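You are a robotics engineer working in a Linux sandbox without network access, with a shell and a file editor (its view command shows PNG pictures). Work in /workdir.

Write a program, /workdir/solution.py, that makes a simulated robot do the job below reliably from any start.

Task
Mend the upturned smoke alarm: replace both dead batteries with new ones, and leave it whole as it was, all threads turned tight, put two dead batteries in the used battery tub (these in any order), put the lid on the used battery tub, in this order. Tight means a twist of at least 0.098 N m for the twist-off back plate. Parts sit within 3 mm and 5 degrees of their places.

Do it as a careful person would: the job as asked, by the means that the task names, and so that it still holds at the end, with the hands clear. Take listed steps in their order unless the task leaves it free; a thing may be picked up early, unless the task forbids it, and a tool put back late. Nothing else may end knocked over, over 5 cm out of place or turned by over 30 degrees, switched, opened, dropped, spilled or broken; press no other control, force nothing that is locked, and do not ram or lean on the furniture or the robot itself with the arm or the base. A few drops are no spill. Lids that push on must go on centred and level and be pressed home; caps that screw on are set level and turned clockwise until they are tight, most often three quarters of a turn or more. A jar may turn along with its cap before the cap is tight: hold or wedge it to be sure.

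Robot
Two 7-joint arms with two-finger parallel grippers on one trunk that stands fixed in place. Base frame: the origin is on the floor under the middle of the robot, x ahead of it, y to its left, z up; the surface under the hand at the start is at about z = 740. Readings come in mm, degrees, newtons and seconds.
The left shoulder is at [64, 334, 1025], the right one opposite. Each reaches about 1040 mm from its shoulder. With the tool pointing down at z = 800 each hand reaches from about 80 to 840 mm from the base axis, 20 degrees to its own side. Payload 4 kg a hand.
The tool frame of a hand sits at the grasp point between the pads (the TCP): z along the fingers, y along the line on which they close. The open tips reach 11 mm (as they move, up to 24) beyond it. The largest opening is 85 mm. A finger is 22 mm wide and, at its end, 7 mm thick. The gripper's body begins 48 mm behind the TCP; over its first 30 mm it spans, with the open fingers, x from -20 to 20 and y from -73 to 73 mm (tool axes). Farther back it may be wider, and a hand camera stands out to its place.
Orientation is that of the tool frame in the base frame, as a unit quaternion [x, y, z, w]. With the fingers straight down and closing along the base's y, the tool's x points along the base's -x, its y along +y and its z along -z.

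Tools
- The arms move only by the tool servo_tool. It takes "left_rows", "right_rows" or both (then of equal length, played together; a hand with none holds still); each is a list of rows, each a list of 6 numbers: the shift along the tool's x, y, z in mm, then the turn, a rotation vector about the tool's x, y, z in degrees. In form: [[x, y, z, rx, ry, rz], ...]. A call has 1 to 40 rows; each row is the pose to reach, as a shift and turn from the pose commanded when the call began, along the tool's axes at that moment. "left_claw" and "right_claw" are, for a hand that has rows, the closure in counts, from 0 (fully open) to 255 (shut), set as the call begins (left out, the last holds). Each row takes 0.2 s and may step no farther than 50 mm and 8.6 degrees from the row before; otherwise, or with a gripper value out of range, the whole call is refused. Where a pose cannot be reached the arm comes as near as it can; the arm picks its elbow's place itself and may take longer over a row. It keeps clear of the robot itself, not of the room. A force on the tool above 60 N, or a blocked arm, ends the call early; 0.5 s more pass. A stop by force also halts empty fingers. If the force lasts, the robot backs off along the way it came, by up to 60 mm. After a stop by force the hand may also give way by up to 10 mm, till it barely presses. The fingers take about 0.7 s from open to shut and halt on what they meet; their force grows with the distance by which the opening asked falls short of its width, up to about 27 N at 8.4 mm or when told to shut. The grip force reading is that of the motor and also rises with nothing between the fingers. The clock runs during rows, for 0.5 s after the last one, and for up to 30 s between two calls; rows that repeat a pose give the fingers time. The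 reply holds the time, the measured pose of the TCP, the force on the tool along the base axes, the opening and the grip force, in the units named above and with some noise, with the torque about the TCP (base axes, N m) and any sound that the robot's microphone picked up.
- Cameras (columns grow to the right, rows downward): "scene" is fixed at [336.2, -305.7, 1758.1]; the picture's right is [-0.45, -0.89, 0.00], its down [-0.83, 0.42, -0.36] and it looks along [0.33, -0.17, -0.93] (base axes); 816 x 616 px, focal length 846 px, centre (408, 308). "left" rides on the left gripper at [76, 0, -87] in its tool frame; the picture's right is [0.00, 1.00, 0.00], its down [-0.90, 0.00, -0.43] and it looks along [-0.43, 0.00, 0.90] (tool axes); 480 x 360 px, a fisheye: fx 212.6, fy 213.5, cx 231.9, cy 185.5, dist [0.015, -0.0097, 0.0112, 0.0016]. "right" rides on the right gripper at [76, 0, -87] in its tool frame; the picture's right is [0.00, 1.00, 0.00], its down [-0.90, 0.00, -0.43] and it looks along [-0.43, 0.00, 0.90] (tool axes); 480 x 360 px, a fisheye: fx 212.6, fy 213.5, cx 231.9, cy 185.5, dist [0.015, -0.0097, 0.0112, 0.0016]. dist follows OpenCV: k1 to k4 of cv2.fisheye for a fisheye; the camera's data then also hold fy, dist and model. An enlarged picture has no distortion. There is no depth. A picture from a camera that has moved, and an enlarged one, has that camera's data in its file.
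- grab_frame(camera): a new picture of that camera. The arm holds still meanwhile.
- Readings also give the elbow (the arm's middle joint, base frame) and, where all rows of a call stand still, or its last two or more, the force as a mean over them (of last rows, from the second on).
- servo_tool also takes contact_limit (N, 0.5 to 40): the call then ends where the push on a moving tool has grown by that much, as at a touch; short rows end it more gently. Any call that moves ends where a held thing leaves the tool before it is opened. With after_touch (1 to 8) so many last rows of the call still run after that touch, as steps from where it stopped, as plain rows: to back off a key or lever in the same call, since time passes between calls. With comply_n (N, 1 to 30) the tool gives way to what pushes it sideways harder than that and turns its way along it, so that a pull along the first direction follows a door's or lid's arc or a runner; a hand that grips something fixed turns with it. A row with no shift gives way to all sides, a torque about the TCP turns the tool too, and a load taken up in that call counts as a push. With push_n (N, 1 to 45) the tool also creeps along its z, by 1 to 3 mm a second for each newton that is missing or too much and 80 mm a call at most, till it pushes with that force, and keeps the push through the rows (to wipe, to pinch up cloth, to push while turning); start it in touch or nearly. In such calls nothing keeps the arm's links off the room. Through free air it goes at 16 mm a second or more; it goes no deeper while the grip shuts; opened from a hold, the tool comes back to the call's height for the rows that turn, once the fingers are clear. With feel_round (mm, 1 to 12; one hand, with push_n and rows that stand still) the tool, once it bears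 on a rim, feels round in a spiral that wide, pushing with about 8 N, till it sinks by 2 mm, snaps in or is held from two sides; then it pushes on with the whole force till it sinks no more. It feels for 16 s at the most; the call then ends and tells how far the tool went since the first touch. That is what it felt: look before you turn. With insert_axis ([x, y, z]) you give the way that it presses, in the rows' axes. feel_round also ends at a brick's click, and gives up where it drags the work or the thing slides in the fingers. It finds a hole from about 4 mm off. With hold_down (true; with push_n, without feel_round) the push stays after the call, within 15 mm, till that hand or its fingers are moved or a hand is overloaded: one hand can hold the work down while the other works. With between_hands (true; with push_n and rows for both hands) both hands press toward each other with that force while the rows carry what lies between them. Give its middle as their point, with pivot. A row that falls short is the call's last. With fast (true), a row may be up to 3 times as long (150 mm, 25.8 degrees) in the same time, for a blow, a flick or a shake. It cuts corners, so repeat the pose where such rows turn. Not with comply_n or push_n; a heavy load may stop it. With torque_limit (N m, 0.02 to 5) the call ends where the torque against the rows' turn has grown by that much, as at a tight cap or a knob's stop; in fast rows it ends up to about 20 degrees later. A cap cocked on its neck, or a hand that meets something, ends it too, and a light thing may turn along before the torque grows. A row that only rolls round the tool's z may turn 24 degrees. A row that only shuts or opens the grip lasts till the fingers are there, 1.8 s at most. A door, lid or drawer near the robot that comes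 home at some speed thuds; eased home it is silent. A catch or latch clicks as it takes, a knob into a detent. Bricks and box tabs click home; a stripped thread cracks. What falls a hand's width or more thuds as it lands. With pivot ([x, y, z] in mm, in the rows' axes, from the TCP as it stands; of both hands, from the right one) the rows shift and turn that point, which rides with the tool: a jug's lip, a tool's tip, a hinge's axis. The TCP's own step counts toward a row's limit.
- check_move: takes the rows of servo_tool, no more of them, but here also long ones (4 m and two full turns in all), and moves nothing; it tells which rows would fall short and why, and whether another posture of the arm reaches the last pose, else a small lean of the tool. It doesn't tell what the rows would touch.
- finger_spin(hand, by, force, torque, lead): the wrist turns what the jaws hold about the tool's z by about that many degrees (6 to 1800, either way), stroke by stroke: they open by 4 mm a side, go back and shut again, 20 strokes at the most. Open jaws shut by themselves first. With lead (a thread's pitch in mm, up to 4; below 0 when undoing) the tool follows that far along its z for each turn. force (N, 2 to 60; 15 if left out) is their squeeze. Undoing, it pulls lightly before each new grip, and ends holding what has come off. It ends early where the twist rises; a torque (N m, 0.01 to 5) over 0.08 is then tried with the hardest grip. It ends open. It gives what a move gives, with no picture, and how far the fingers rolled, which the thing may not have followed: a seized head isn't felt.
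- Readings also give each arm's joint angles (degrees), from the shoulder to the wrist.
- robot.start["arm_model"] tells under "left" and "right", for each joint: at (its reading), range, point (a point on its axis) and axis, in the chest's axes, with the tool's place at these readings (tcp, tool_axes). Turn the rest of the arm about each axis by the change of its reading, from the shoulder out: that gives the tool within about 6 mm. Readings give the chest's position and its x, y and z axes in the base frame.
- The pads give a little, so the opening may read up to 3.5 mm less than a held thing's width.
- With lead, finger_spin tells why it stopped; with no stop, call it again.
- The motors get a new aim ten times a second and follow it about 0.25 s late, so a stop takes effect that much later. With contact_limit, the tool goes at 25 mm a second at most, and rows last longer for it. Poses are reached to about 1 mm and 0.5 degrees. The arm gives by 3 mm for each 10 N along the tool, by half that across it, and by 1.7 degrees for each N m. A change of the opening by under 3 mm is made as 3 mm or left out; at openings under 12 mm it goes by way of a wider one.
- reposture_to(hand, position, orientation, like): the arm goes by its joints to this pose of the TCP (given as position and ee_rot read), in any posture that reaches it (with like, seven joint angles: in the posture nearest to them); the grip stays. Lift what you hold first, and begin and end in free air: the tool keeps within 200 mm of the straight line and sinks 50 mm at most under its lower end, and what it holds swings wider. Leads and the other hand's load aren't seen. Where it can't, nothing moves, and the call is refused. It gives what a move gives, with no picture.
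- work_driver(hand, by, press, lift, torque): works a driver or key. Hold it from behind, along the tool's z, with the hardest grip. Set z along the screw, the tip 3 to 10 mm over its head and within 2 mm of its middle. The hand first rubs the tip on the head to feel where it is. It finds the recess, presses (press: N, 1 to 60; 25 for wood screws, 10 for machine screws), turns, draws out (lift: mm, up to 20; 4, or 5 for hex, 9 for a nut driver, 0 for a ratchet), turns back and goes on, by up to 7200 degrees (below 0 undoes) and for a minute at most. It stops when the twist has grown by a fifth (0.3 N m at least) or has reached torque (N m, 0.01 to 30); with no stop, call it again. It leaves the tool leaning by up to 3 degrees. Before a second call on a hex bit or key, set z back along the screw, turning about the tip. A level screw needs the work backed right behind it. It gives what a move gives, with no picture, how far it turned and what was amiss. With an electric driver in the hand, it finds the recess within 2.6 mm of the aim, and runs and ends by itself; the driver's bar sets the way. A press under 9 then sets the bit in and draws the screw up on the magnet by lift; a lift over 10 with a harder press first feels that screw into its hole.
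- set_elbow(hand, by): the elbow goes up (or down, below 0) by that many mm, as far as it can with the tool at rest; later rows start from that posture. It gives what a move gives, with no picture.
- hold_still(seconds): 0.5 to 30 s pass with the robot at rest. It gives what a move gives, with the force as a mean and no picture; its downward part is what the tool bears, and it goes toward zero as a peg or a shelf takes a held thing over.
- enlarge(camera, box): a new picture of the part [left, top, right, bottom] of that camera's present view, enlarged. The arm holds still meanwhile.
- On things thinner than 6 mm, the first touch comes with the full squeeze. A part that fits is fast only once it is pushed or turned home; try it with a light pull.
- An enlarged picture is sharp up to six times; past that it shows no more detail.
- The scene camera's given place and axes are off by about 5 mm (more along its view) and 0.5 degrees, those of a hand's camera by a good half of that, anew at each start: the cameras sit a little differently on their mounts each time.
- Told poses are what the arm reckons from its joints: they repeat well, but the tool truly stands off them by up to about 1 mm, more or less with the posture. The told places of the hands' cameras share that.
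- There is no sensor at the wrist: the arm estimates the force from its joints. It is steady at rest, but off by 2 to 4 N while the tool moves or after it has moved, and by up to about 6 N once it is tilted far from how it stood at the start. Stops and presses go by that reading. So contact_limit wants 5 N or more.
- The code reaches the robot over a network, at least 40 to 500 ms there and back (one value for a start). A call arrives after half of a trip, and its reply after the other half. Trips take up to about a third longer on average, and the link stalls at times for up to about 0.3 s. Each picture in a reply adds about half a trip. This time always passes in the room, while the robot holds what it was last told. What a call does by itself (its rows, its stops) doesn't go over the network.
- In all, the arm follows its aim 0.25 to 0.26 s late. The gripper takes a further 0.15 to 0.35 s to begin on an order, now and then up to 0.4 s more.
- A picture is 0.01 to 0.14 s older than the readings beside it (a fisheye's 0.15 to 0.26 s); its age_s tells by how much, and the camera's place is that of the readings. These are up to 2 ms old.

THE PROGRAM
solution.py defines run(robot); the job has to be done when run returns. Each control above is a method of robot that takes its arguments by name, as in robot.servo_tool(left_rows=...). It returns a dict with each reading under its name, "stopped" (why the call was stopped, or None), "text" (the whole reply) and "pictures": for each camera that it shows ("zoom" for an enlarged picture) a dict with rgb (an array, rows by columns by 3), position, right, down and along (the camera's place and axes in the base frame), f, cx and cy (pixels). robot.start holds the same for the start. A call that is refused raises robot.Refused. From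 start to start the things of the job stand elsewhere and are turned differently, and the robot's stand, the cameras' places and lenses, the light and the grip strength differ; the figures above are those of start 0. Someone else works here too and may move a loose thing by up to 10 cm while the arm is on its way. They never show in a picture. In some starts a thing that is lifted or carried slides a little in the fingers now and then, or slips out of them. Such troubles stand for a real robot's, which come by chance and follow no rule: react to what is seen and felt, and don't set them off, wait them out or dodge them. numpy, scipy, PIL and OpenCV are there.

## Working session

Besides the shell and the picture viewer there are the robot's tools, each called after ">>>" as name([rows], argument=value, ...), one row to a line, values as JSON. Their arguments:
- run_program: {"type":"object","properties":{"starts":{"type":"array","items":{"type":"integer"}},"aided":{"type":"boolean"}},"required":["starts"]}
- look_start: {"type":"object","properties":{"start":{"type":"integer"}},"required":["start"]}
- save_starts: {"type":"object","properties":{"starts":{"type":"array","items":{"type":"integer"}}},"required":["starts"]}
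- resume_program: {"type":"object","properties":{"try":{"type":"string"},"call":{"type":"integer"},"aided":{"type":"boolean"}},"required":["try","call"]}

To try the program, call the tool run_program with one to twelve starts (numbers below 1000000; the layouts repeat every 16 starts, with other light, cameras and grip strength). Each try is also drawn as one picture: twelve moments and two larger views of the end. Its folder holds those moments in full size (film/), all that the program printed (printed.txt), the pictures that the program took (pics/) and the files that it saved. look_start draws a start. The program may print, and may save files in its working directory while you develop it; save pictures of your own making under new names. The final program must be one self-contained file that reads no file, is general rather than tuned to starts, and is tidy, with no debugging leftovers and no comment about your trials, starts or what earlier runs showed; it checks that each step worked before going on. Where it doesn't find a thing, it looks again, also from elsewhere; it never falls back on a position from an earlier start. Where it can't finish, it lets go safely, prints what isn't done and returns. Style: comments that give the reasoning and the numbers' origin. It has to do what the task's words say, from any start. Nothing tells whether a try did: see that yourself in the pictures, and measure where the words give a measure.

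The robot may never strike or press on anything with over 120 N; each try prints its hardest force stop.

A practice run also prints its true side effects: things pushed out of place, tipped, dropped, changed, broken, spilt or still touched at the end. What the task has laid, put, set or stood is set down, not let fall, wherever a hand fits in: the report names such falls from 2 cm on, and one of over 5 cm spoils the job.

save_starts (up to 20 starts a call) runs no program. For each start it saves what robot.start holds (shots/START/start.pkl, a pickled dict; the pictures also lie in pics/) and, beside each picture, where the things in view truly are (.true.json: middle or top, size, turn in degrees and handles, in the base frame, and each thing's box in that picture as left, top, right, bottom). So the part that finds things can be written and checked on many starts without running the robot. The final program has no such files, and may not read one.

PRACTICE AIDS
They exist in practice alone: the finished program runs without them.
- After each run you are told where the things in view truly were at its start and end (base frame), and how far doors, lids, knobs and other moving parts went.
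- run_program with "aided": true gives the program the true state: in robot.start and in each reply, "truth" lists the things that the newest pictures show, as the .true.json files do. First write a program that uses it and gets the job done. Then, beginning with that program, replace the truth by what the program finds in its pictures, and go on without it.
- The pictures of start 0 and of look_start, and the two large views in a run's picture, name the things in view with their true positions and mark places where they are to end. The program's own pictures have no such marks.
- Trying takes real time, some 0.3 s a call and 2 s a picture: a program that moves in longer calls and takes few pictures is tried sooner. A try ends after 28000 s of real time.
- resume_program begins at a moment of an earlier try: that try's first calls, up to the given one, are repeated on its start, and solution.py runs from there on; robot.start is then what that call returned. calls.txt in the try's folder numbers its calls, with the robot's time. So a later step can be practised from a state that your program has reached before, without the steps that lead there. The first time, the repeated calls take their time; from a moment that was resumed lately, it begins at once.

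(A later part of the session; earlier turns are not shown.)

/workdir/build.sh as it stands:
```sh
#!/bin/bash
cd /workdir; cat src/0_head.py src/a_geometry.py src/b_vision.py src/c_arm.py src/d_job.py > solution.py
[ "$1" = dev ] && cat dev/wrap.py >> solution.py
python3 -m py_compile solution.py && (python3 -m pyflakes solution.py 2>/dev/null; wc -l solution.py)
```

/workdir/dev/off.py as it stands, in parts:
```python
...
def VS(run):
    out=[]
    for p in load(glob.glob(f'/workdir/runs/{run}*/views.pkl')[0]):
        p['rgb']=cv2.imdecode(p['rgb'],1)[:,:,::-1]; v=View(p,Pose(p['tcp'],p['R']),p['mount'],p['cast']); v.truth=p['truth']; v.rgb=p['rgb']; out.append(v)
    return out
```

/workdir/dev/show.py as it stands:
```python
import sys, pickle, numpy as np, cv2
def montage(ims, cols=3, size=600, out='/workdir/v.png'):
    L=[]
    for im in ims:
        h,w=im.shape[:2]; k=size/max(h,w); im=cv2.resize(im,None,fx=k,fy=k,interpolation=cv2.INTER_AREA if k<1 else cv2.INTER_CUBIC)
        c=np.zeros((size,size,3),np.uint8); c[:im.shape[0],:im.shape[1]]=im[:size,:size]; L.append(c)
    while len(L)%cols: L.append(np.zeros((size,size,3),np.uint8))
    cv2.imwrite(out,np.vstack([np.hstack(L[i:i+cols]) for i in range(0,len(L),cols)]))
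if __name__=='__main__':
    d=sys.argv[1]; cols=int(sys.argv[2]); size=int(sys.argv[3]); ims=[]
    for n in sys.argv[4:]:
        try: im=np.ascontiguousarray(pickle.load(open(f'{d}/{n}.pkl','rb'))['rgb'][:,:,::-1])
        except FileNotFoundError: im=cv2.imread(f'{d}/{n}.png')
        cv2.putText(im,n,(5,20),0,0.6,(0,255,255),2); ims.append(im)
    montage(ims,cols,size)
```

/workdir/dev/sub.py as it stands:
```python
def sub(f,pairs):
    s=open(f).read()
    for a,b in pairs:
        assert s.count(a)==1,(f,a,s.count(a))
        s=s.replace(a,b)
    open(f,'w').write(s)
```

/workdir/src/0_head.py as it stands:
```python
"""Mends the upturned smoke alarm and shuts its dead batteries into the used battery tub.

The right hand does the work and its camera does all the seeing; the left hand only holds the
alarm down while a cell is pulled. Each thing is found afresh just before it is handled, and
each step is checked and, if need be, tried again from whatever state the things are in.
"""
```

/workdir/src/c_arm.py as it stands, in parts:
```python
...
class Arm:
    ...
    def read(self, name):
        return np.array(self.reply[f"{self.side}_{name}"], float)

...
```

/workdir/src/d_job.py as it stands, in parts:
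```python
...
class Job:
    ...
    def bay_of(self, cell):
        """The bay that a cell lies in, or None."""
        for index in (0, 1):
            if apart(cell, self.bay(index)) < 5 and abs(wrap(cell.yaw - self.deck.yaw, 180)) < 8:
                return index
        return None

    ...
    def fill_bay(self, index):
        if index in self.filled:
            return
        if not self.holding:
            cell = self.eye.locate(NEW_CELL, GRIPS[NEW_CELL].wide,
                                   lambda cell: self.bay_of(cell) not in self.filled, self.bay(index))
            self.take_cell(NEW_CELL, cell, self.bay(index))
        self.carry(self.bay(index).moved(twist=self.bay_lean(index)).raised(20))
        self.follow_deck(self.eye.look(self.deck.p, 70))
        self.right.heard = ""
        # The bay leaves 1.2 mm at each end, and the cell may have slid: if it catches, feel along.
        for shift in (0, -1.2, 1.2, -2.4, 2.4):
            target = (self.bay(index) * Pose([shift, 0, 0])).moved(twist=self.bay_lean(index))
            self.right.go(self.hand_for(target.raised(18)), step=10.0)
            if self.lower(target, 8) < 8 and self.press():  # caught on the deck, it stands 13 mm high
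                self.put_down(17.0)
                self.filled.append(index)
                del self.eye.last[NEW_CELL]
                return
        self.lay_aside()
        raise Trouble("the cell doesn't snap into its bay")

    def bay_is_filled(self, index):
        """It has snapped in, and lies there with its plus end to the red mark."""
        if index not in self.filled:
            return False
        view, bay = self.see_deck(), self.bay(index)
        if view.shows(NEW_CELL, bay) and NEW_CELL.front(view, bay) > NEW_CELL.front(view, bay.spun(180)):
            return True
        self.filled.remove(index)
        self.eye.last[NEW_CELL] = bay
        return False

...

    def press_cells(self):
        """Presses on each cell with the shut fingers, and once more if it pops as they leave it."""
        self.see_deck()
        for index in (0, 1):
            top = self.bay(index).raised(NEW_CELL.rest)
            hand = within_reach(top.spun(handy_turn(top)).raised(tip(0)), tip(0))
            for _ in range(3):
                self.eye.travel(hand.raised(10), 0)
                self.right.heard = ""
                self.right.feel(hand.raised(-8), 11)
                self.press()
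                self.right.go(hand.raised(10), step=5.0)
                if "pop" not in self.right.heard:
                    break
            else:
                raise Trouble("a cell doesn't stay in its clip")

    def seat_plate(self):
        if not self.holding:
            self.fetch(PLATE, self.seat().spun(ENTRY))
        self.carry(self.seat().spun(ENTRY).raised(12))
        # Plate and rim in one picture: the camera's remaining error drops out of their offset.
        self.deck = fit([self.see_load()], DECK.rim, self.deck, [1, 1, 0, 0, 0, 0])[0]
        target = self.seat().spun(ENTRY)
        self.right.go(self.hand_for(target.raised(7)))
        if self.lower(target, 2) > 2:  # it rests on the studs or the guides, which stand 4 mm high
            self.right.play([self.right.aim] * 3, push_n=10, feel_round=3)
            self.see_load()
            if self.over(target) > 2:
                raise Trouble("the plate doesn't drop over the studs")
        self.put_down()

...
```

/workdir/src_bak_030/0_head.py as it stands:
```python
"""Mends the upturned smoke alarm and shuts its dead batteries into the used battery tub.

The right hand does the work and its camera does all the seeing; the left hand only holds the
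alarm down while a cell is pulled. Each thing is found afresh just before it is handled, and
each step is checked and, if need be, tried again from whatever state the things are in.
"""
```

```bash
cd /workdir && for s in 75 79 80 81; do echo == $s; grep "PITCH\|heard\|> press_cells\|> seat_plate\|> lock_plate\|TROUBLE\|> fill_bay\|<  press" runs/036_start$s/log.txt | sed 's/(right hand).*heard/ heard/' | cut -c1-130 | tail -n +3; done; cat > /tmp/a.py <<'E'
exec(open('/workdir/dev/off.py').read())
for s in (75,79,80,81):
    VV=VS('036_start%d'%s); last=None
    for i in range(30,len(VV)):
        r=[(t['centre'][2],t['tilt']) for t in sorted(VV[i].truth,key=lambda t:t.get('centre',[0])[0]) if 'fresh' in t['name'] and 'centre' in t and t['centre'][2]>775]
        if r!=last and len(r)==2: print(s,i,r); last=r
E
python3 /tmp/a.py
```

```text
== 75
> fill_bay 0
PITCH -4.700357254664869
      #143 t248 r [ 636.7 -420.3  802.2] y90.3 F [-3.4 -1.1 13.7] Tz -0.01 op 14.1   heard: snap
<  press True
> fill_bay 1
PITCH -3.7081126733296323
      #173 t293 r [ 664.2 -420.4  802.8] y-90.1 F [-4.1 -1.8 10.5] Tz -0.03 op 14.1   heard: snap
<  press True
      #175 t296 r [ 664.  -420.4  802.9] y-90.1 F [-1.  -2.4  2. ] Tz 0.01 op 16.8 {'right_claw': 203}  heard: pop
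> seat_plate
      #197 t335 r [ 650.1 -419.8  812.4] y120.3 F [-0.6 -0.6  1.2] Tz 0.11 op 54.0 {'contact_limit': 6}  heard: pop
<  close_alarm TROUBLE a cell has popped out of its clip
> press_cells
      #241 t402 r [ 637.7 -419.5  813.3] y91.1 F [-2.5  0.2 15.7] Tz -0.03 op 0.0   heard: snap
<  press True
      #252 t417 r [ 665.9 -419.6  812.8] y91.1 F [-3.  -0.1 13.7] Tz 0.06 op 0.0   heard: snap
<  press True
> seat_plate
> lock_plate [ 649.6 -418.6  795.2] y-59.4 l[-0.9  0.9]
      #326 t536 r [ 389.3 -259.5  789.3] y-138.9 F [-1.   0.  14.7] Tz 0.0 op 57.6   heard: snap
<  press True
== 79
> fill_bay 0
PITCH 4.375267355270798
      #142 t281 r [ 637.3 -420.3  802.3] y-89.3 F [-2.5  2.8 13.2] Tz -0.04 op 14.0   heard: snap
<  press True
      #144 t284 r [ 636.8 -420.5  802.4] y-89.3 F [-0.7  2.3 -1.2] Tz -0.04 op 17.6 {'right_claw': 203}  heard: pop
> fill_bay 1
PITCH 3.738839508835957
      #173 t335 r [ 664.2 -420.8  802.3] y90.8 F [-1.7  1.9 10.4] Tz -0.02 op 14.0   heard: snap
<  press True
> seat_plate
      #196 t378 r [ 651.4 -420.6  812. ] y120.7 F [ 1.9  2.1 -1.9] Tz 0.01 op 54.0 {'contact_limit': 6}  heard: pop
<  close_alarm TROUBLE a cell has popped out of its clip
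> press_cells
      #239 t453 r [ 636.9 -420.6  813. ] y91.8 F [ 1.  -0.9  7.4] Tz -0.22 op 0.0   heard: snap
<  press True
      #250 t470 r [ 665.9 -420.1  812.8] y91.4 F [-1.7  0.9 12.7] Tz -0.03 op 0.0   heard: snap
<  press True
> seat_plate
> lock_plate [ 650.3 -419.7  795.5] y-58.4 l[ 0.2 -0.2]
      #319 t598 r [ 502.1 -337.8  789.3] y-132.1 F [-0.8  2.8  9.3] Tz -0.01 op 57.6   heard: snap
<  press True
== 80
> fill_bay 0
PITCH 4.769676914868214
      #143 t287 r [ 688.4 -420.9  802. ] y90.6 F [-2.5 -1.4 10.7] Tz -0.12 op 13.9   heard: snap
<  press True
> fill_bay 1
PITCH -4.630163264195061
      #176 t347 r [ 715.2 -420.3  802. ] y-89.4 F [-4.7 -0.5 10.4] Tz 0.04 op 13.9   heard: snap
<  press True
> seat_plate
> lock_plate [ 701.  -419.6  796.3] y-59.4 l[-0.  -0.2]
      #253 t498 r [ 693.2 -233.   791.6] y91.5 F [-2.2 -1.1 -0.9] Tz -0.05 op 58.1 {'contact_limit': 6}  heard: snap
<  press True
== 81
> fill_bay 0
PITCH -4.038250243982549
      #137 t250 r [ 637.4 -420.4  804.4] y90.9 F [-0.6 -3.   0. ] Tz -0.06 op 13.9 {'contact_limit': 6}  heard: snap
<  press True
> fill_bay 1
PITCH 4.220704163074682
      #165 t299 r [ 663.3 -420.4  803.7] y90.4 F [ 1.1 -3.2 -2.1] Tz 0.11 op 13.9 {'contact_limit': 6}  heard: snap
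<  press True
> seat_plate
      #188 t339 r [ 649.8 -419.2  813. ] y120.3 F [ 0.8 -1.   0.7] Tz 0.21 op 53.9 {'contact_limit': 6}  heard: pop, pop
<  close_alarm TROUBLE a cell has popped out of its clip
> press_cells
      #232 t410 r [ 637.3 -419.6  813.6] y90.9 F [-4.5 -1.  13.1] Tz 0.05 op 0.0   heard: snap
<  press True
      #243 t427 r [ 665.5 -419.1  813.6] y91.1 F [-1.2 -0.9 12.6] Tz 0.11 op 0.0   heard: snap
<  press True
> seat_plate
> lock_plate [ 650.2 -419.3  795.4] y-58.8 l[-0.2  0.3]
      #313 t548 r [ 571.6 -246.   791.2] y63.4 F [ 1.2 -3.2 -1.9] Tz 0.1 op 57.7 {'contact_limit': 6}  heard: snap
<  press True
75 38 [(784.0, 3), (803.0, 4)]
75 39 [(783.0, 0), (784.0, 4)]
75 43 [(783.0, 0), (783.0, 0)]
75 50 [(783.0, 9), (783.0, 2)]
79 38 [(783.0, 0), (803.0, 6)]
79 39 [(783.0, 0), (784.0, 6)]
79 43 [(783.0, 0), (783.0, 0)]
79 50 [(783.0, 5), (783.0, 1)]
80 38 [(783.0, 3), (803.0, 5)]
80 39 [(783.0, 3), (783.0, 2)]
81 38 [(784.0, 3), (803.0, 6)]
81 39 [(784.0, 3), (784.0, 5)]
81 43 [(783.0, 0), (783.0, 0)]
81 50 [(783.0, 7), (783.0, 2)]
```

```bash
cd /workdir && cat > /tmp/e.py <<'E'
exec(open('dev/sub.py').read())
s = open('src/d_job.py').read()
a = s.index('    def press_cells('); b = s.index('    def seat_plate(')
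body = s[a:b]; s = s[:a] + s[b:]
body = body.replace('for index in (0, 1):', 'for index in self.filled:').replace('each cell with', 'each new cell with')
s = s.replace('    def bay_is_filled(', body + '    def bay_is_filled(')
open('src/d_job.py', 'w').write(s)
sub('src/d_job.py', [
('''        if index in self.filled:
            return
        if not self.holding:
            cell =''', '''        if index not in self.filled:
            self.snap_in(index)
        if "pop" in self.right.heard:  # it has left its clip again
            self.press_cells()

    def snap_in(self, index):
        if not self.holding:
            cell ='''),
('''        if index not in self.filled:
            return False
        view, bay''', '''        if index not in self.filled or "pop" in self.right.heard:
            return False
        view, bay'''),
])
E
python3 /tmp/e.py && ./build.sh dev
```

```text
1350 solution.py
```

>>> run_program(starts=[82,83,84,85,86,87,88,89,90,91,92,93], aided=true)

```text
start 82: the program ran to its end; ended at 432 s after 259 calls; force stops 0; side effects: none; picture: runs/037_start82/film.png
truly, at the start (base frame, mm): fresh battery middle [640.0, -591.0, 751.0], turned -106.0 degrees; fresh battery middle [686.0, -605.0, 751.0], turned 74.0 degrees; twist-off back plate middle [750.0, -470.0, 795.0], turned -90.0 degrees; dead battery middle [764.0, -471.0, 783.0], turned -90.0 degrees; used battery tub top [622.0, -467.0, 744.0], turned 0.0 degrees; used battery tub middle [622.0, -467.0, 758.0], turned 0.0 degrees; blue terminal plug middle [646.0, 13.0, 756.0], turned -90.0 degrees; white terminal plug middle [646.0, -39.0, 756.0], turned -90.0 degrees; orange terminal plug middle [646.0, -91.0, 756.0], turned -90.0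 degrees; grey relay middle [704.0, 13.0, 758.0], turned -90.0 degrees; grey relay middle [704.0, -39.0, 758.0], turned -90.0 degrees; yellow terminal plug middle [646.0, -143.0, 756.0], turned -90.0 degrees; red fuse carrier middle [704.0, -91.0, 756.0], turned -90.0 degrees; red fuse carrier middle [704.0, -143.0, 756.0], turned -90.0 degrees; round buzzer middle [762.0, 13.0, 754.0], turned -90.0 degrees; brass thumb nut middle [762.0, -39.0, 753.0], turned -90.0 degrees
truly, at the end (base frame, mm): fresh battery middle [736.0, -471.0, 783.0], turned -91.0 degrees; fresh battery middle [765.0, -471.0, 783.0], turned -91.0 degrees; twist-off back plate middle [750.0, -470.0, 795.0], turned -92.0 degrees; used battery tub top [622.0, -466.0, 744.0], turned 1.0 degrees; used battery tub middle [622.0, -466.0, 758.0], turned 1.0 degrees; green tub lid middle [622.0, -466.0, 773.0], turned 1.0 degrees; upturned smoke alarm middle [750.0, -470.0, 771.0], turned -91.0 degrees; small clear tray middle [664.0, -598.0, 746.0], turned -106.0 degrees; battery leaflet middle [971.0, -466.0, 873.0], turned -90.0 degrees; yellow terminal plug middle [646.0, -143.0, 756.0], turned -90.0 degrees; red fuse carrier middle [704.0, -143.0, 756.0], turned -90.0 degrees; wing nut middle [762.0, -143.0, 755.0], turned -90.0 degrees; blue terminal plug middle [646.0, 13.0, 756.0], turned -90.0 degrees; orange terminal plug middle [646.0, -91.0, 756.0], turned -90.0 degrees; white terminal plug middle [646.0, -39.0, 756.0], turned -90.0 degrees; red fuse carrier middle [704.0, -91.0, 756.0], turned -90.0 degrees
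The job is done.

start 83: the program ran to its end; ended at 426 s after 256 calls; force stops 0; side effects: none; picture: runs/037_start83/film.png
truly, at the start (base frame, mm): fresh battery middle [628.0, -616.0, 751.0], turned -76.0 degrees; fresh battery middle [674.0, -604.0, 751.0], turned 104.0 degrees; twist-off back plate middle [650.0, -420.0, 795.0], turned -90.0 degrees; dead battery middle [665.0, -421.0, 783.0], turned -90.0 degrees; used battery tub top [518.0, -431.0, 744.0], turned -148.0 degrees; used battery tub middle [518.0, -431.0, 758.0], turned -148.0 degrees; orange terminal plug middle [546.0, -41.0, 756.0], turned -90.0 degrees; yellow terminal plug middle [546.0, -93.0, 756.0], turned -90.0 degrees; white terminal plug middle [546.0, 11.0, 756.0], turned -90.0 degrees; blue terminal plug middle [546.0, 63.0, 756.0], turned -90.0 degrees; red fuse carrier middle [604.0, -41.0, 756.0], turned -90.0 degrees; grey relay middle [604.0, 11.0, 758.0], turned -90.0 degrees; red fuse carrier middle [604.0, -93.0, 756.0], turned -90.0 degrees; grey relay middle [604.0, 63.0, 758.0], turned -90.0 degrees; dark parts holder middle [645.0, -15.0, 748.0], turned -90.0 degrees; brass thumb nut middle [662.0, -41.0, 753.0], turned -90.0 degrees
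truly, at the end (base frame, mm): fresh battery middle [636.0, -420.0, 783.0], turned -92.0 degrees; fresh battery middle [665.0, -421.0, 783.0], turned -91.0 degrees; twist-off back plate middle [650.0, -420.0, 795.0], turned -93.0 degrees; used battery tub top [520.0, -432.0, 744.0], turned -148.0 degrees; used battery tub middle [520.0, -432.0, 758.0], turned -148.0 degrees; green tub lid middle [520.0, -432.0, 773.0], turned 32.0 degrees; upturned smoke alarm middle [650.0, -420.0, 771.0], turned -92.0 degrees; small clear tray middle [651.0, -610.0, 746.0], turned -76.0 degrees; blue terminal plug middle [546.0, 63.0, 756.0], turned -90.0 degrees; white terminal plug middle [546.0, 11.0, 756.0], turned -90.0 degrees; orange terminal plug middle [546.0, -41.0, 756.0], turned -90.0 degrees; grey relay middle [604.0, 63.0, 758.0], turned -90.0 degrees; battery leaflet middle [881.0, -382.0, 873.0], turned -93.0 degrees; grey relay middle [604.0, 11.0, 758.0], turned -90.0 degrees; yellow terminal plug middle [546.0, -93.0, 756.0], turned -90.0 degrees; red fuse carrier middle [604.0, -41.0, 756.0], turned -90.0 degrees
While trying to take the back plate off: it slipped out of the fingers
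The job is done.

start 84: the program ran to its end; ended at 533 s after 252 calls; force stops 0; side effects: none; picture: runs/037_start84/film.png
truly, at the start (base frame, mm): fresh battery middle [674.0, -583.0, 751.0], turned -88.0 degrees; fresh battery middle [722.0, -582.0, 751.0], turned 92.0 degrees; twist-off back plate middle [650.0, -420.0, 795.0], turned -90.0 degrees; used battery tub top [554.0, -219.0, 744.0], turned 0.0 degrees; used battery tub middle [554.0, -219.0, 758.0], turned 0.0 degrees; white terminal plug middle [546.0, 11.0, 756.0], turned -90.0 degrees; orange terminal plug middle [546.0, -41.0, 756.0], turned -90.0 degrees; upturned smoke alarm middle [650.0, -420.0, 771.0], turned -90.0 degrees; blue terminal plug middle [546.0, 63.0, 756.0], turned -90.0 degrees; yellow terminal plug middle [546.0, -93.0, 756.0], turned -90.0 degrees; small clear tray middle [698.0, -582.0, 746.0], turned -88.0 degrees; grey relay middle [604.0, 11.0, 758.0], turned -90.0 degrees; red fuse carrier middle [604.0, -41.0, 756.0], turned -90.0 degrees; grey relay middle [604.0, 63.0, 758.0], turned -90.0 degrees; red fuse carrier middle [604.0, -93.0, 756.0], turned -90.0 degrees; dark parts holder middle [645.0, -15.0, 748.0], turned -90.0 degrees
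truly, at the end (base frame, mm): fresh battery middle [635.0, -420.0, 783.0], turned -92.0 degrees; fresh battery middle [664.0, -421.0, 783.0], turned -92.0 degrees; twist-off back plate middle [650.0, -420.0, 795.0], turned -93.0 degrees; used battery tub top [556.0, -219.0, 744.0], turned 0.0 degrees; used battery tub middle [556.0, -219.0, 758.0], turned 0.0 degrees; green tub lid middle [556.0, -219.0, 773.0], turned 0.0 degrees; yellow terminal plug middle [546.0, -93.0, 756.0], turned -90.0 degrees; red fuse carrier middle [604.0, -93.0, 756.0], turned -90.0 degrees; wing nut middle [662.0, -93.0, 755.0], turned -90.0 degrees; orange terminal plug middle [546.0, -41.0, 756.0], turned -90.0 degrees; red fuse carrier middle [604.0, -41.0, 756.0], turned -90.0 degrees; upturned smoke alarm middle [650.0, -420.0, 771.0], turned -92.0 degrees; brass thumb nut middle [662.0, -41.0, 753.0], turned -90.0 degrees; white terminal plug middle [546.0, 11.0, 756.0], turned -90.0 degrees; display unit middle [733.0, -67.0, 757.0], turned -90.0 degrees; dark parts holder middle [645.0, -15.0, 748.0], turned -90.0 degrees
The job is done.

start 85: the program ran to its end; ended at 462 s after 266 calls; force stops 0; side effects: none; picture: runs/037_start85/film.png
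truly, at the start (base frame, mm): fresh battery middle [634.0, -647.0, 751.0], turned -52.0 degrees; fresh battery middle [672.0, -617.0, 751.0], turned 128.0 degrees; twist-off back plate middle [650.0, -420.0, 795.0], turned -90.0 degrees; dead battery middle [665.0, -421.0, 783.0], turned -90.0 degrees; used battery tub top [408.0, -268.0, 744.0], turned -151.0 degrees; used battery tub middle [408.0, -268.0, 758.0], turned -151.0 degrees; yellow terminal plug middle [546.0, -93.0, 756.0], turned -90.0 degrees; orange terminal plug middle [546.0, -41.0, 756.0], turned -90.0 degrees; white terminal plug middle [546.0, 11.0, 756.0], turned -90.0 degrees; red fuse carrier middle [604.0, -93.0, 756.0], turned -90.0 degrees; red fuse carrier middle [604.0, -41.0, 756.0], turned -90.0 degrees; blue terminal plug middle [546.0, 63.0, 756.0], turned -90.0 degrees; grey relay middle [604.0, 11.0, 758.0], turned -90.0 degrees; grey relay middle [604.0, 63.0, 758.0], turned -90.0 degrees; brass thumb nut middle [662.0, -41.0, 753.0], turned -90.0 degrees; wing nut middle [662.0, -93.0, 755.0], turned -90.0 degrees
truly, at the end (base frame, mm): fresh battery middle [636.0, -420.0, 783.0], turned -91.0 degrees; fresh battery middle [665.0, -421.0, 783.0], turned -91.0 degrees; twist-off back plate middle [650.0, -420.0, 795.0], turned -93.0 degrees; used battery tub top [408.0, -265.0, 744.0], turned -150.0 degrees; used battery tub middle [408.0, -265.0, 758.0], turned -150.0 degrees; green tub lid middle [408.0, -265.0, 773.0], turned 30.0 degrees; yellow terminal plug middle [546.0, -93.0, 756.0], turned -90.0 degrees; red fuse carrier middle [604.0, -93.0, 756.0], turned -90.0 degrees; orange terminal plug middle [546.0, -41.0, 756.0], turned -90.0 degrees; upturned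 smoke alarm middle [650.0, -420.0, 771.0], turned -92.0 degrees; blue terminal plug middle [546.0, 63.0, 756.0], turned -90.0 degrees; white terminal plug middle [546.0, 11.0, 756.0], turned -90.0 degrees; red fuse carrier middle [604.0, -41.0, 756.0], turned -90.0 degrees; wing nut middle [662.0, -93.0, 755.0], turned -90.0 degrees; grey relay middle [604.0, 63.0, 758.0], turned -90.0 degrees; grey relay middle [604.0, 11.0, 758.0], turned -90.0 degrees
While trying to put the lid on the tub: the lid doesn't snap on
The job is done.

start 86: the program ran to its end; ended at 480 s after 278 calls; force stops 0; side effects: none; picture: runs/037_start86/film.png
truly, at the start (base frame, mm): fresh battery middle [736.0, -563.0, 751.0], turned -85.0 degrees; fresh battery middle [784.0, -559.0, 751.0], turned 95.0 degrees; twist-off back plate middle [700.0, -420.0, 795.0], turned -90.0 degrees; dead battery middle [685.0, -421.0, 783.0], turned -90.0 degrees; dead battery middle [714.0, -421.0, 783.0], turned -90.0 degrees; used battery tub top [618.0, -231.0, 744.0], turned 24.0 degrees; used battery tub middle [618.0, -231.0, 758.0], turned 24.0 degrees; yellow terminal plug middle [596.0, -93.0, 756.0], turned -90.0 degrees; orange terminal plug middle [596.0, -41.0, 756.0], turned -90.0 degrees; white terminal plug middle [596.0, 11.0, 756.0], turned -90.0 degrees; red fuse carrier middle [654.0, -93.0, 756.0], turned -90.0 degrees; red fuse carrier middle [654.0, -41.0, 756.0], turned -90.0 degrees; grey relay middle [654.0, 11.0, 758.0], turned -90.0 degrees; blue terminal plug middle [596.0, 63.0, 756.0], turned -90.0 degrees; grey relay middle [654.0, 63.0, 758.0], turned -90.0 degrees; brass thumb nut middle [712.0, -41.0, 753.0], turned -90.0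 degrees
truly, at the end (base frame, mm): fresh battery middle [685.0, -420.0, 783.0], turned -91.0 degrees; fresh battery middle [714.0, -421.0, 783.0], turned -92.0 degrees; twist-off back plate middle [700.0, -420.0, 795.0], turned -91.0 degrees; used battery tub top [620.0, -230.0, 744.0], turned 24.0 degrees; used battery tub middle [620.0, -230.0, 758.0], turned 24.0 degrees; green tub lid middle [620.0, -230.0, 773.0], turned 24.0 degrees; yellow terminal plug middle [596.0, -93.0, 756.0], turned -90.0 degrees; red fuse carrier middle [654.0, -93.0, 756.0], turned -90.0 degrees; wing nut middle [712.0, -93.0, 755.0], turned -90.0 degrees; upturned smoke alarm middle [700.0, -420.0, 771.0], turned -92.0 degrees; orange terminal plug middle [596.0, -41.0, 756.0], turned -90.0 degrees; red fuse carrier middle [654.0, -41.0, 756.0], turned -90.0 degrees; brass thumb nut middle [712.0, -41.0, 753.0], turned -90.0 degrees; display unit middle [783.0, -67.0, 757.0], turned -90.0 degrees; dark parts holder middle [695.0, -15.0, 748.0], turned -90.0 degrees; grey relay middle [654.0, 11.0, 758.0], turned -90.0 degrees
While trying to put the lid on the tub: the lid doesn't snap on
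The job is done.

start 87: the program ran to its end; ended at 494 s after 258 calls; force stops 0; side effects: none; picture: runs/037_start87/film.png
truly, at the start (base frame, mm): fresh battery middle [659.0, -625.0, 751.0], turned -92.0 degrees; fresh battery middle [707.0, -626.0, 751.0], turned 88.0 degrees; twist-off back plate middle [650.0, -420.0, 795.0], turned -90.0 degrees; dead battery middle [665.0, -421.0, 783.0], turned -90.0 degrees; used battery tub top [548.0, -574.0, 744.0], turned 89.0 degrees; used battery tub middle [548.0, -574.0, 758.0], turned 89.0 degrees; orange terminal plug middle [546.0, -41.0, 756.0], turned -90.0 degrees; yellow terminal plug middle [546.0, -93.0, 756.0], turned -90.0 degrees; red fuse carrier middle [604.0, -41.0, 756.0], turned -90.0 degrees; white terminal plug middle [546.0, 11.0, 756.0], turned -90.0 degrees; red fuse carrier middle [604.0, -93.0, 756.0], turned -90.0 degrees; grey relay middle [604.0, 11.0, 758.0], turned -90.0 degrees; blue terminal plug middle [546.0, 63.0, 756.0], turned -90.0 degrees; brass thumb nut middle [662.0, -41.0, 753.0], turned -90.0 degrees; wing nut middle [662.0, -93.0, 755.0], turned -90.0 degrees; grey relay middle [604.0, 63.0, 758.0], turned -90.0 degrees
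truly, at the end (base frame, mm): fresh battery middle [636.0, -420.0, 783.0], turned -92.0 degrees; fresh battery middle [665.0, -421.0, 783.0], turned -91.0 degrees; twist-off back plate middle [650.0, -420.0, 795.0], turned -93.0 degrees; dead battery middle [539.0, -574.0, 751.0], turned -91.0 degrees; used battery tub top [551.0, -574.0, 744.0], turned 89.0 degrees; used battery tub middle [551.0, -574.0, 758.0], turned 89.0 degrees; green tub lid middle [551.0, -574.0, 773.0], turned -91.0 degrees; small clear tray middle [683.0, -626.0, 746.0], turned -92.0 degrees; upturned smoke alarm middle [650.0, -420.0, 771.0], turned -92.0 degrees; blue terminal plug middle [546.0, 63.0, 756.0], turned -90.0 degrees; white terminal plug middle [546.0, 11.0, 756.0], turned -90.0 degrees; orange terminal plug middle [546.0, -41.0, 756.0], turned -90.0 degrees; battery leaflet middle [882.0, -454.0, 873.0], turned -93.0 degrees; grey relay middle [604.0, 63.0, 758.0], turned -90.0 degrees; grey relay middle [604.0, 11.0, 758.0], turned -90.0 degrees; yellow terminal plug middle [546.0, -93.0, 756.0], turned -90.0 degrees
The job is done.

start 88: the program ran to its end; ended at 554 s after 262 calls; force stops 0; side effects: none; picture: runs/037_start88/film.png
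truly, at the start (base frame, mm): fresh battery middle [527.0, -602.0, 751.0], turned -100.0 degrees; fresh battery middle [575.0, -610.0, 751.0], turned 80.0 degrees; twist-off back plate middle [650.0, -420.0, 795.0], turned -90.0 degrees; dead battery middle [664.0, -421.0, 783.0], turned -90.0 degrees; used battery tub top [538.0, -235.0, 744.0], turned 165.0 degrees; used battery tub middle [538.0, -235.0, 758.0], turned 165.0 degrees; small clear tray middle [551.0, -606.0, 746.0], turned -100.0 degrees; white terminal plug middle [546.0, 11.0, 756.0], turned -90.0 degrees; orange terminal plug middle [546.0, -41.0, 756.0], turned -90.0 degrees; blue terminal plug middle [546.0, 63.0, 756.0], turned -90.0 degrees; yellow terminal plug middle [546.0, -93.0, 756.0], turned -90.0 degrees; grey relay middle [604.0, 11.0, 758.0], turned -90.0 degrees; red fuse carrier middle [604.0, -41.0, 756.0], turned -90.0 degrees; grey relay middle [604.0, 63.0, 758.0], turned -90.0 degrees; upturned smoke alarm middle [650.0, -420.0, 771.0], turned -90.0 degrees; red fuse carrier middle [604.0, -93.0, 756.0], turned -90.0 degrees
truly, at the end (base frame, mm): fresh battery middle [664.0, -421.0, 783.0], turned -92.0 degrees; fresh battery middle [635.0, -420.0, 783.0], turned -91.0 degrees; twist-off back plate middle [650.0, -420.0, 795.0], turned -93.0 degrees; used battery tub top [539.0, -235.0, 744.0], turned 165.0 degrees; used battery tub middle [539.0, -235.0, 758.0], turned 165.0 degrees; green tub lid middle [539.0, -235.0, 773.0], turned -15.0 degrees; yellow terminal plug middle [546.0, -93.0, 756.0], turned -90.0 degrees; red fuse carrier middle [604.0, -93.0, 756.0], turned -90.0 degrees; wing nut middle [662.0, -93.0, 755.0], turned -90.0 degrees; orange terminal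 plug middle [546.0, -41.0, 756.0], turned -90.0 degrees; upturned smoke alarm middle [650.0, -420.0, 771.0], turned -92.0 degrees; red fuse carrier middle [604.0, -41.0, 756.0], turned -90.0 degrees; brass thumb nut middle [662.0, -41.0, 753.0], turned -90.0 degrees; white terminal plug middle [546.0, 11.0, 756.0], turned -90.0 degrees; grey relay middle [604.0, 11.0, 758.0], turned -90.0 degrees; dark parts holder middle [645.0, -15.0, 748.0], turned -90.0 degrees
The job is done.

start 89: the program ran to its end; ended at 467 s after 258 calls; force stops 0; side effects: none; picture: runs/037_start89/film.png
truly, at the start (base frame, mm): fresh battery middle [601.0, -552.0, 751.0], turned -121.0 degrees; fresh battery middle [642.0, -576.0, 751.0], turned 59.0 degrees; twist-off back plate middle [650.0, -420.0, 795.0], turned -90.0 degrees; dead battery middle [635.0, -421.0, 783.0], turned -90.0 degrees; dead battery middle [664.0, -421.0, 783.0], turned -90.0 degrees; used battery tub top [587.0, -230.0, 744.0], turned -168.0 degrees; used battery tub middle [587.0, -230.0, 758.0], turned -168.0 degrees; yellow terminal plug middle [546.0, -93.0, 756.0], turned -90.0 degrees; orange terminal plug middle [546.0, -41.0, 756.0], turned -90.0 degrees; red fuse carrier middle [604.0, -93.0, 756.0], turned -90.0 degrees; red fuse carrier middle [604.0, -41.0, 756.0], turned -90.0 degrees; white terminal plug middle [546.0, 11.0, 756.0], turned -90.0 degrees; grey relay middle [604.0, 11.0, 758.0], turned -90.0 degrees; brass thumb nut middle [662.0, -41.0, 753.0], turned -90.0 degrees; wing nut middle [662.0, -93.0, 755.0], turned -90.0 degrees; blue terminal plug middle [546.0, 63.0, 756.0], turned -90.0 degrees
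truly, at the end (base frame, mm): fresh battery middle [636.0, -420.0, 783.0], turned -91.0 degrees; fresh battery middle [665.0, -421.0, 783.0], turned -91.0 degrees; twist-off back plate middle [650.0, -420.0, 795.0], turned -93.0 degrees; dead battery middle [587.0, -222.0, 751.0], turned 8.0 degrees; used battery tub top [589.0, -230.0, 744.0], turned -168.0 degrees; used battery tub middle [589.0, -230.0, 758.0], turned -168.0 degrees; green tub lid middle [589.0, -230.0, 773.0], turned 12.0 degrees; red fuse carrier middle [604.0, -93.0, 756.0], turned -90.0 degrees; yellow terminal plug middle [546.0, -93.0, 756.0], turned -90.0 degrees; wing nut middle [662.0, -93.0, 755.0], turned -90.0 degrees; upturned smoke alarm middle [650.0, -420.0, 771.0], turned -91.0 degrees; red fuse carrier middle [604.0, -41.0, 756.0], turned -90.0 degrees; orange terminal plug middle [546.0, -41.0, 756.0], turned -90.0 degrees; brass thumb nut middle [662.0, -41.0, 753.0], turned -90.0 degrees; display unit middle [733.0, -67.0, 757.0], turned -90.0 degrees; dark parts holder middle [645.0, -15.0, 748.0], turned -90.0 degrees
The job is done.

start 90: the program ran to its end; ended at 451 s after 254 calls; force stops 0; side effects: none; picture: runs/037_start90/film.png
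truly, at the start (base frame, mm): fresh battery middle [630.0, -619.0, 751.0], turned -70.0 degrees; fresh battery middle [674.0, -602.0, 751.0], turned 110.0 degrees; twist-off back plate middle [650.0, -470.0, 795.0], turned -90.0 degrees; dead battery middle [665.0, -471.0, 783.0], turned -90.0 degrees; used battery tub top [521.0, -656.0, 744.0], turned -81.0 degrees; used battery tub middle [521.0, -656.0, 758.0], turned -81.0 degrees; orange terminal plug middle [546.0, -91.0, 756.0], turned -90.0 degrees; white terminal plug middle [546.0, -39.0, 756.0], turned -90.0 degrees; yellow terminal plug middle [546.0, -143.0, 756.0], turned -90.0 degrees; blue terminal plug middle [546.0, 13.0, 756.0], turned -90.0 degrees; grey relay middle [604.0, -39.0, 758.0], turned -90.0 degrees; red fuse carrier middle [604.0, -91.0, 756.0], turned -90.0 degrees; grey relay middle [604.0, 13.0, 758.0], turned -90.0 degrees; red fuse carrier middle [604.0, -143.0, 756.0], turned -90.0 degrees; brass thumb nut middle [662.0, -91.0, 753.0], turned -90.0 degrees; dark parts holder middle [645.0, -65.0, 748.0], turned -90.0 degrees
truly, at the end (base frame, mm): fresh battery middle [636.0, -470.0, 783.0], turned -92.0 degrees; fresh battery middle [665.0, -471.0, 783.0], turned -91.0 degrees; twist-off back plate middle [650.0, -470.0, 795.0], turned -93.0 degrees; used battery tub top [523.0, -656.0, 744.0], turned -80.0 degrees; used battery tub middle [523.0, -656.0, 758.0], turned -80.0 degrees; green tub lid middle [523.0, -656.0, 773.0], turned -80.0 degrees; small clear tray middle [653.0, -610.0, 746.0], turned -70.0 degrees; upturned smoke alarm middle [650.0, -470.0, 771.0], turned -91.0 degrees; blue terminal plug middle [546.0, 13.0, 756.0], turned -90.0 degrees;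 white terminal plug middle [546.0, -39.0, 756.0], turned -90.0 degrees; grey relay middle [604.0, 13.0, 758.0], turned -90.0 degrees; orange terminal plug middle [546.0, -91.0, 756.0], turned -90.0 degrees; grey relay middle [604.0, -39.0, 758.0], turned -90.0 degrees; battery leaflet middle [884.0, -497.0, 873.0], turned -84.0 degrees; yellow terminal plug middle [546.0, -143.0, 756.0], turned -90.0 degrees; red fuse carrier middle [604.0, -91.0, 756.0], turned -90.0 degrees
The job is done.

start 91: the program ran to its end; ended at 480 s after 259 calls; force stops 0; side effects: none; picture: runs/037_start91/film.png
truly, at the start (base frame, mm): fresh battery middle [637.0, -639.0, 751.0], turned -61.0 degrees; fresh battery middle [679.0, -616.0, 751.0], turned 119.0 degrees; twist-off back plate middle [650.0, -420.0, 795.0], turned -90.0 degrees; dead battery middle [665.0, -421.0, 783.0], turned -90.0 degrees; used battery tub top [389.0, -260.0, 744.0], turned -139.0 degrees; used battery tub middle [389.0, -260.0, 758.0], turned -139.0 degrees; yellow terminal plug middle [546.0, -93.0, 756.0], turned -90.0 degrees; orange terminal plug middle [546.0, -41.0, 756.0], turned -90.0 degrees; red fuse carrier middle [604.0, -93.0, 756.0], turned -90.0 degrees; red fuse carrier middle [604.0, -41.0, 756.0], turned -90.0 degrees; white terminal plug middle [546.0, 11.0, 756.0], turned -90.0 degrees; grey relay middle [604.0, 11.0, 758.0], turned -90.0 degrees; brass thumb nut middle [662.0, -41.0, 753.0], turned -90.0 degrees; wing nut middle [662.0, -93.0, 755.0], turned -90.0 degrees; blue terminal plug middle [546.0, 63.0, 756.0], turned -90.0 degrees; grey relay middle [604.0, 63.0, 758.0], turned -90.0 degrees
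truly, at the end (base frame, mm): fresh battery middle [636.0, -420.0, 783.0], turned -91.0 degrees; fresh battery middle [665.0, -421.0, 783.0], turned -91.0 degrees; twist-off back plate middle [650.0, -420.0, 795.0], turned -93.0 degrees; used battery tub top [388.0, -259.0, 744.0], turned -140.0 degrees; used battery tub middle [388.0, -259.0, 758.0], turned -140.0 degrees; green tub lid middle [388.0, -259.0, 773.0], turned 41.0 degrees; yellow terminal plug middle [546.0, -93.0, 756.0], turned -90.0 degrees; orange terminal plug middle [546.0, -41.0, 756.0], turned -90.0 degrees; red fuse carrier middle [604.0, -93.0, 756.0], turned -90.0 degrees; blue terminal plug middle [546.0, 63.0, 756.0], turned -90.0 degrees; white terminal plug middle [546.0, 11.0, 756.0], turned -90.0 degrees; upturned smoke alarm middle [650.0, -420.0, 771.0], turned -92.0 degrees; red fuse carrier middle [604.0, -41.0, 756.0], turned -90.0 degrees; grey relay middle [604.0, 63.0, 758.0], turned -90.0 degrees; wing nut middle [662.0, -93.0, 755.0], turned -90.0 degrees; grey relay middle [604.0, 11.0, 758.0], turned -90.0 degrees
The job is done.

start 92: the program ran to its end; ended at 515 s after 257 calls; force stops 0; side effects: none; picture: runs/037_start92/film.png
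truly, at the start (base frame, mm): fresh battery middle [513.0, -544.0, 751.0], turned -95.0 degrees; fresh battery middle [561.0, -548.0, 751.0], turned 85.0 degrees; twist-off back plate middle [650.0, -420.0, 795.0], turned -90.0 degrees; dead battery middle [665.0, -421.0, 783.0], turned -90.0 degrees; used battery tub top [407.0, -392.0, 744.0], turned -16.0 degrees; used battery tub middle [407.0, -392.0, 758.0], turned -16.0 degrees; orange terminal plug middle [546.0, -41.0, 756.0], turned -90.0 degrees; white terminal plug middle [546.0, 11.0, 756.0], turned -90.0 degrees; yellow terminal plug middle [546.0, -93.0, 756.0], turned -90.0 degrees; blue terminal plug middle [546.0, 63.0, 756.0], turned -90.0 degrees; red fuse carrier middle [604.0, -41.0, 756.0], turned -90.0 degrees; grey relay middle [604.0, 11.0, 758.0], turned -90.0 degrees; red fuse carrier middle [604.0, -93.0, 756.0], turned -90.0 degrees; grey relay middle [604.0, 63.0, 758.0], turned -90.0 degrees; dark parts holder middle [645.0, -15.0, 748.0], turned -90.0 degrees; brass thumb nut middle [662.0, -41.0, 753.0], turned -90.0 degrees
truly, at the end (base frame, mm): fresh battery middle [665.0, -421.0, 783.0], turned -91.0 degrees; fresh battery middle [636.0, -420.0, 783.0], turned -90.0 degrees; twist-off back plate middle [651.0, -420.0, 795.0], turned -92.0 degrees; used battery tub top [407.0, -392.0, 744.0], turned -16.0 degrees; used battery tub middle [407.0, -392.0, 758.0], turned -16.0 degrees; green tub lid middle [407.0, -392.0, 773.0], turned -16.0 degrees; small clear tray middle [537.0, -546.0, 746.0], turned -95.0 degrees; upturned smoke alarm middle [651.0, -420.0, 771.0], turned -91.0 degrees; blue terminal plug middle [546.0, 63.0, 756.0], turned -90.0 degrees; white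 terminal plug middle [546.0, 11.0, 756.0], turned -90.0 degrees; orange terminal plug middle [546.0, -41.0, 756.0], turned -90.0 degrees; grey relay middle [604.0, 63.0, 758.0], turned -90.0 degrees; yellow terminal plug middle [546.0, -93.0, 756.0], turned -90.0 degrees; grey relay middle [604.0, 11.0, 758.0], turned -90.0 degrees; red fuse carrier middle [604.0, -41.0, 756.0], turned -90.0 degrees; red fuse carrier middle [604.0, -93.0, 756.0], turned -90.0 degrees
The job is done.

start 93: the program ran to its end; ended at 460 s after 266 calls; force stops 0; side effects: none; picture: runs/037_start93/film.png
truly, at the start (base frame, mm): fresh battery middle [655.0, -555.0, 751.0], turned -90.0 degrees; fresh battery middle [703.0, -554.0, 751.0], turned 90.0 degrees; twist-off back plate middle [650.0, -420.0, 795.0], turned -90.0 degrees; dead battery middle [665.0, -421.0, 783.0], turned -90.0 degrees; used battery tub top [573.0, -236.0, 744.0], turned 62.0 degrees; used battery tub middle [573.0, -236.0, 758.0], turned 62.0 degrees; yellow terminal plug middle [546.0, -93.0, 756.0], turned -90.0 degrees; orange terminal plug middle [546.0, -41.0, 756.0], turned -90.0 degrees; white terminal plug middle [546.0, 11.0, 756.0], turned -90.0 degrees; red fuse carrier middle [604.0, -93.0, 756.0], turned -90.0 degrees; red fuse carrier middle [604.0, -41.0, 756.0], turned -90.0 degrees; blue terminal plug middle [546.0, 63.0, 756.0], turned -90.0 degrees; grey relay middle [604.0, 11.0, 758.0], turned -90.0 degrees; grey relay middle [604.0, 63.0, 758.0], turned -90.0 degrees; brass thumb nut middle [662.0, -41.0, 753.0], turned -90.0 degrees; wing nut middle [662.0, -93.0, 755.0], turned -90.0 degrees
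truly, at the end (base frame, mm): fresh battery middle [636.0, -420.0, 783.0], turned -91.0 degrees; fresh battery middle [665.0, -421.0, 783.0], turned -92.0 degrees; twist-off back plate middle [650.0, -420.0, 795.0], turned -92.0 degrees; used battery tub top [572.0, -236.0, 744.0], turned 62.0 degrees; used battery tub middle [572.0, -236.0, 758.0], turned 62.0 degrees; green tub lid middle [572.0, -236.0, 773.0], turned 62.0 degrees; yellow terminal plug middle [546.0, -93.0, 756.0], turned -90.0 degrees; red fuse carrier middle [604.0, -93.0, 756.0], turned -90.0 degrees; wing nut middle [662.0, -93.0, 755.0], turned -90.0 degrees; upturned smoke alarm middle [650.0, -420.0, 771.0], turned -91.0 degrees; orange terminal plug middle [546.0, -41.0, 756.0], turned -90.0 degrees; red fuse carrier middle [604.0, -41.0, 756.0], turned -90.0 degrees; brass thumb nut middle [662.0, -41.0, 753.0], turned -90.0 degrees; display unit middle [733.0, -67.0, 757.0], turned -90.0 degrees; dark parts holder middle [645.0, -15.0, 748.0], turned -90.0 degrees; grey relay middle [604.0, 11.0, 758.0], turned -90.0 degrees
The job is done.
```

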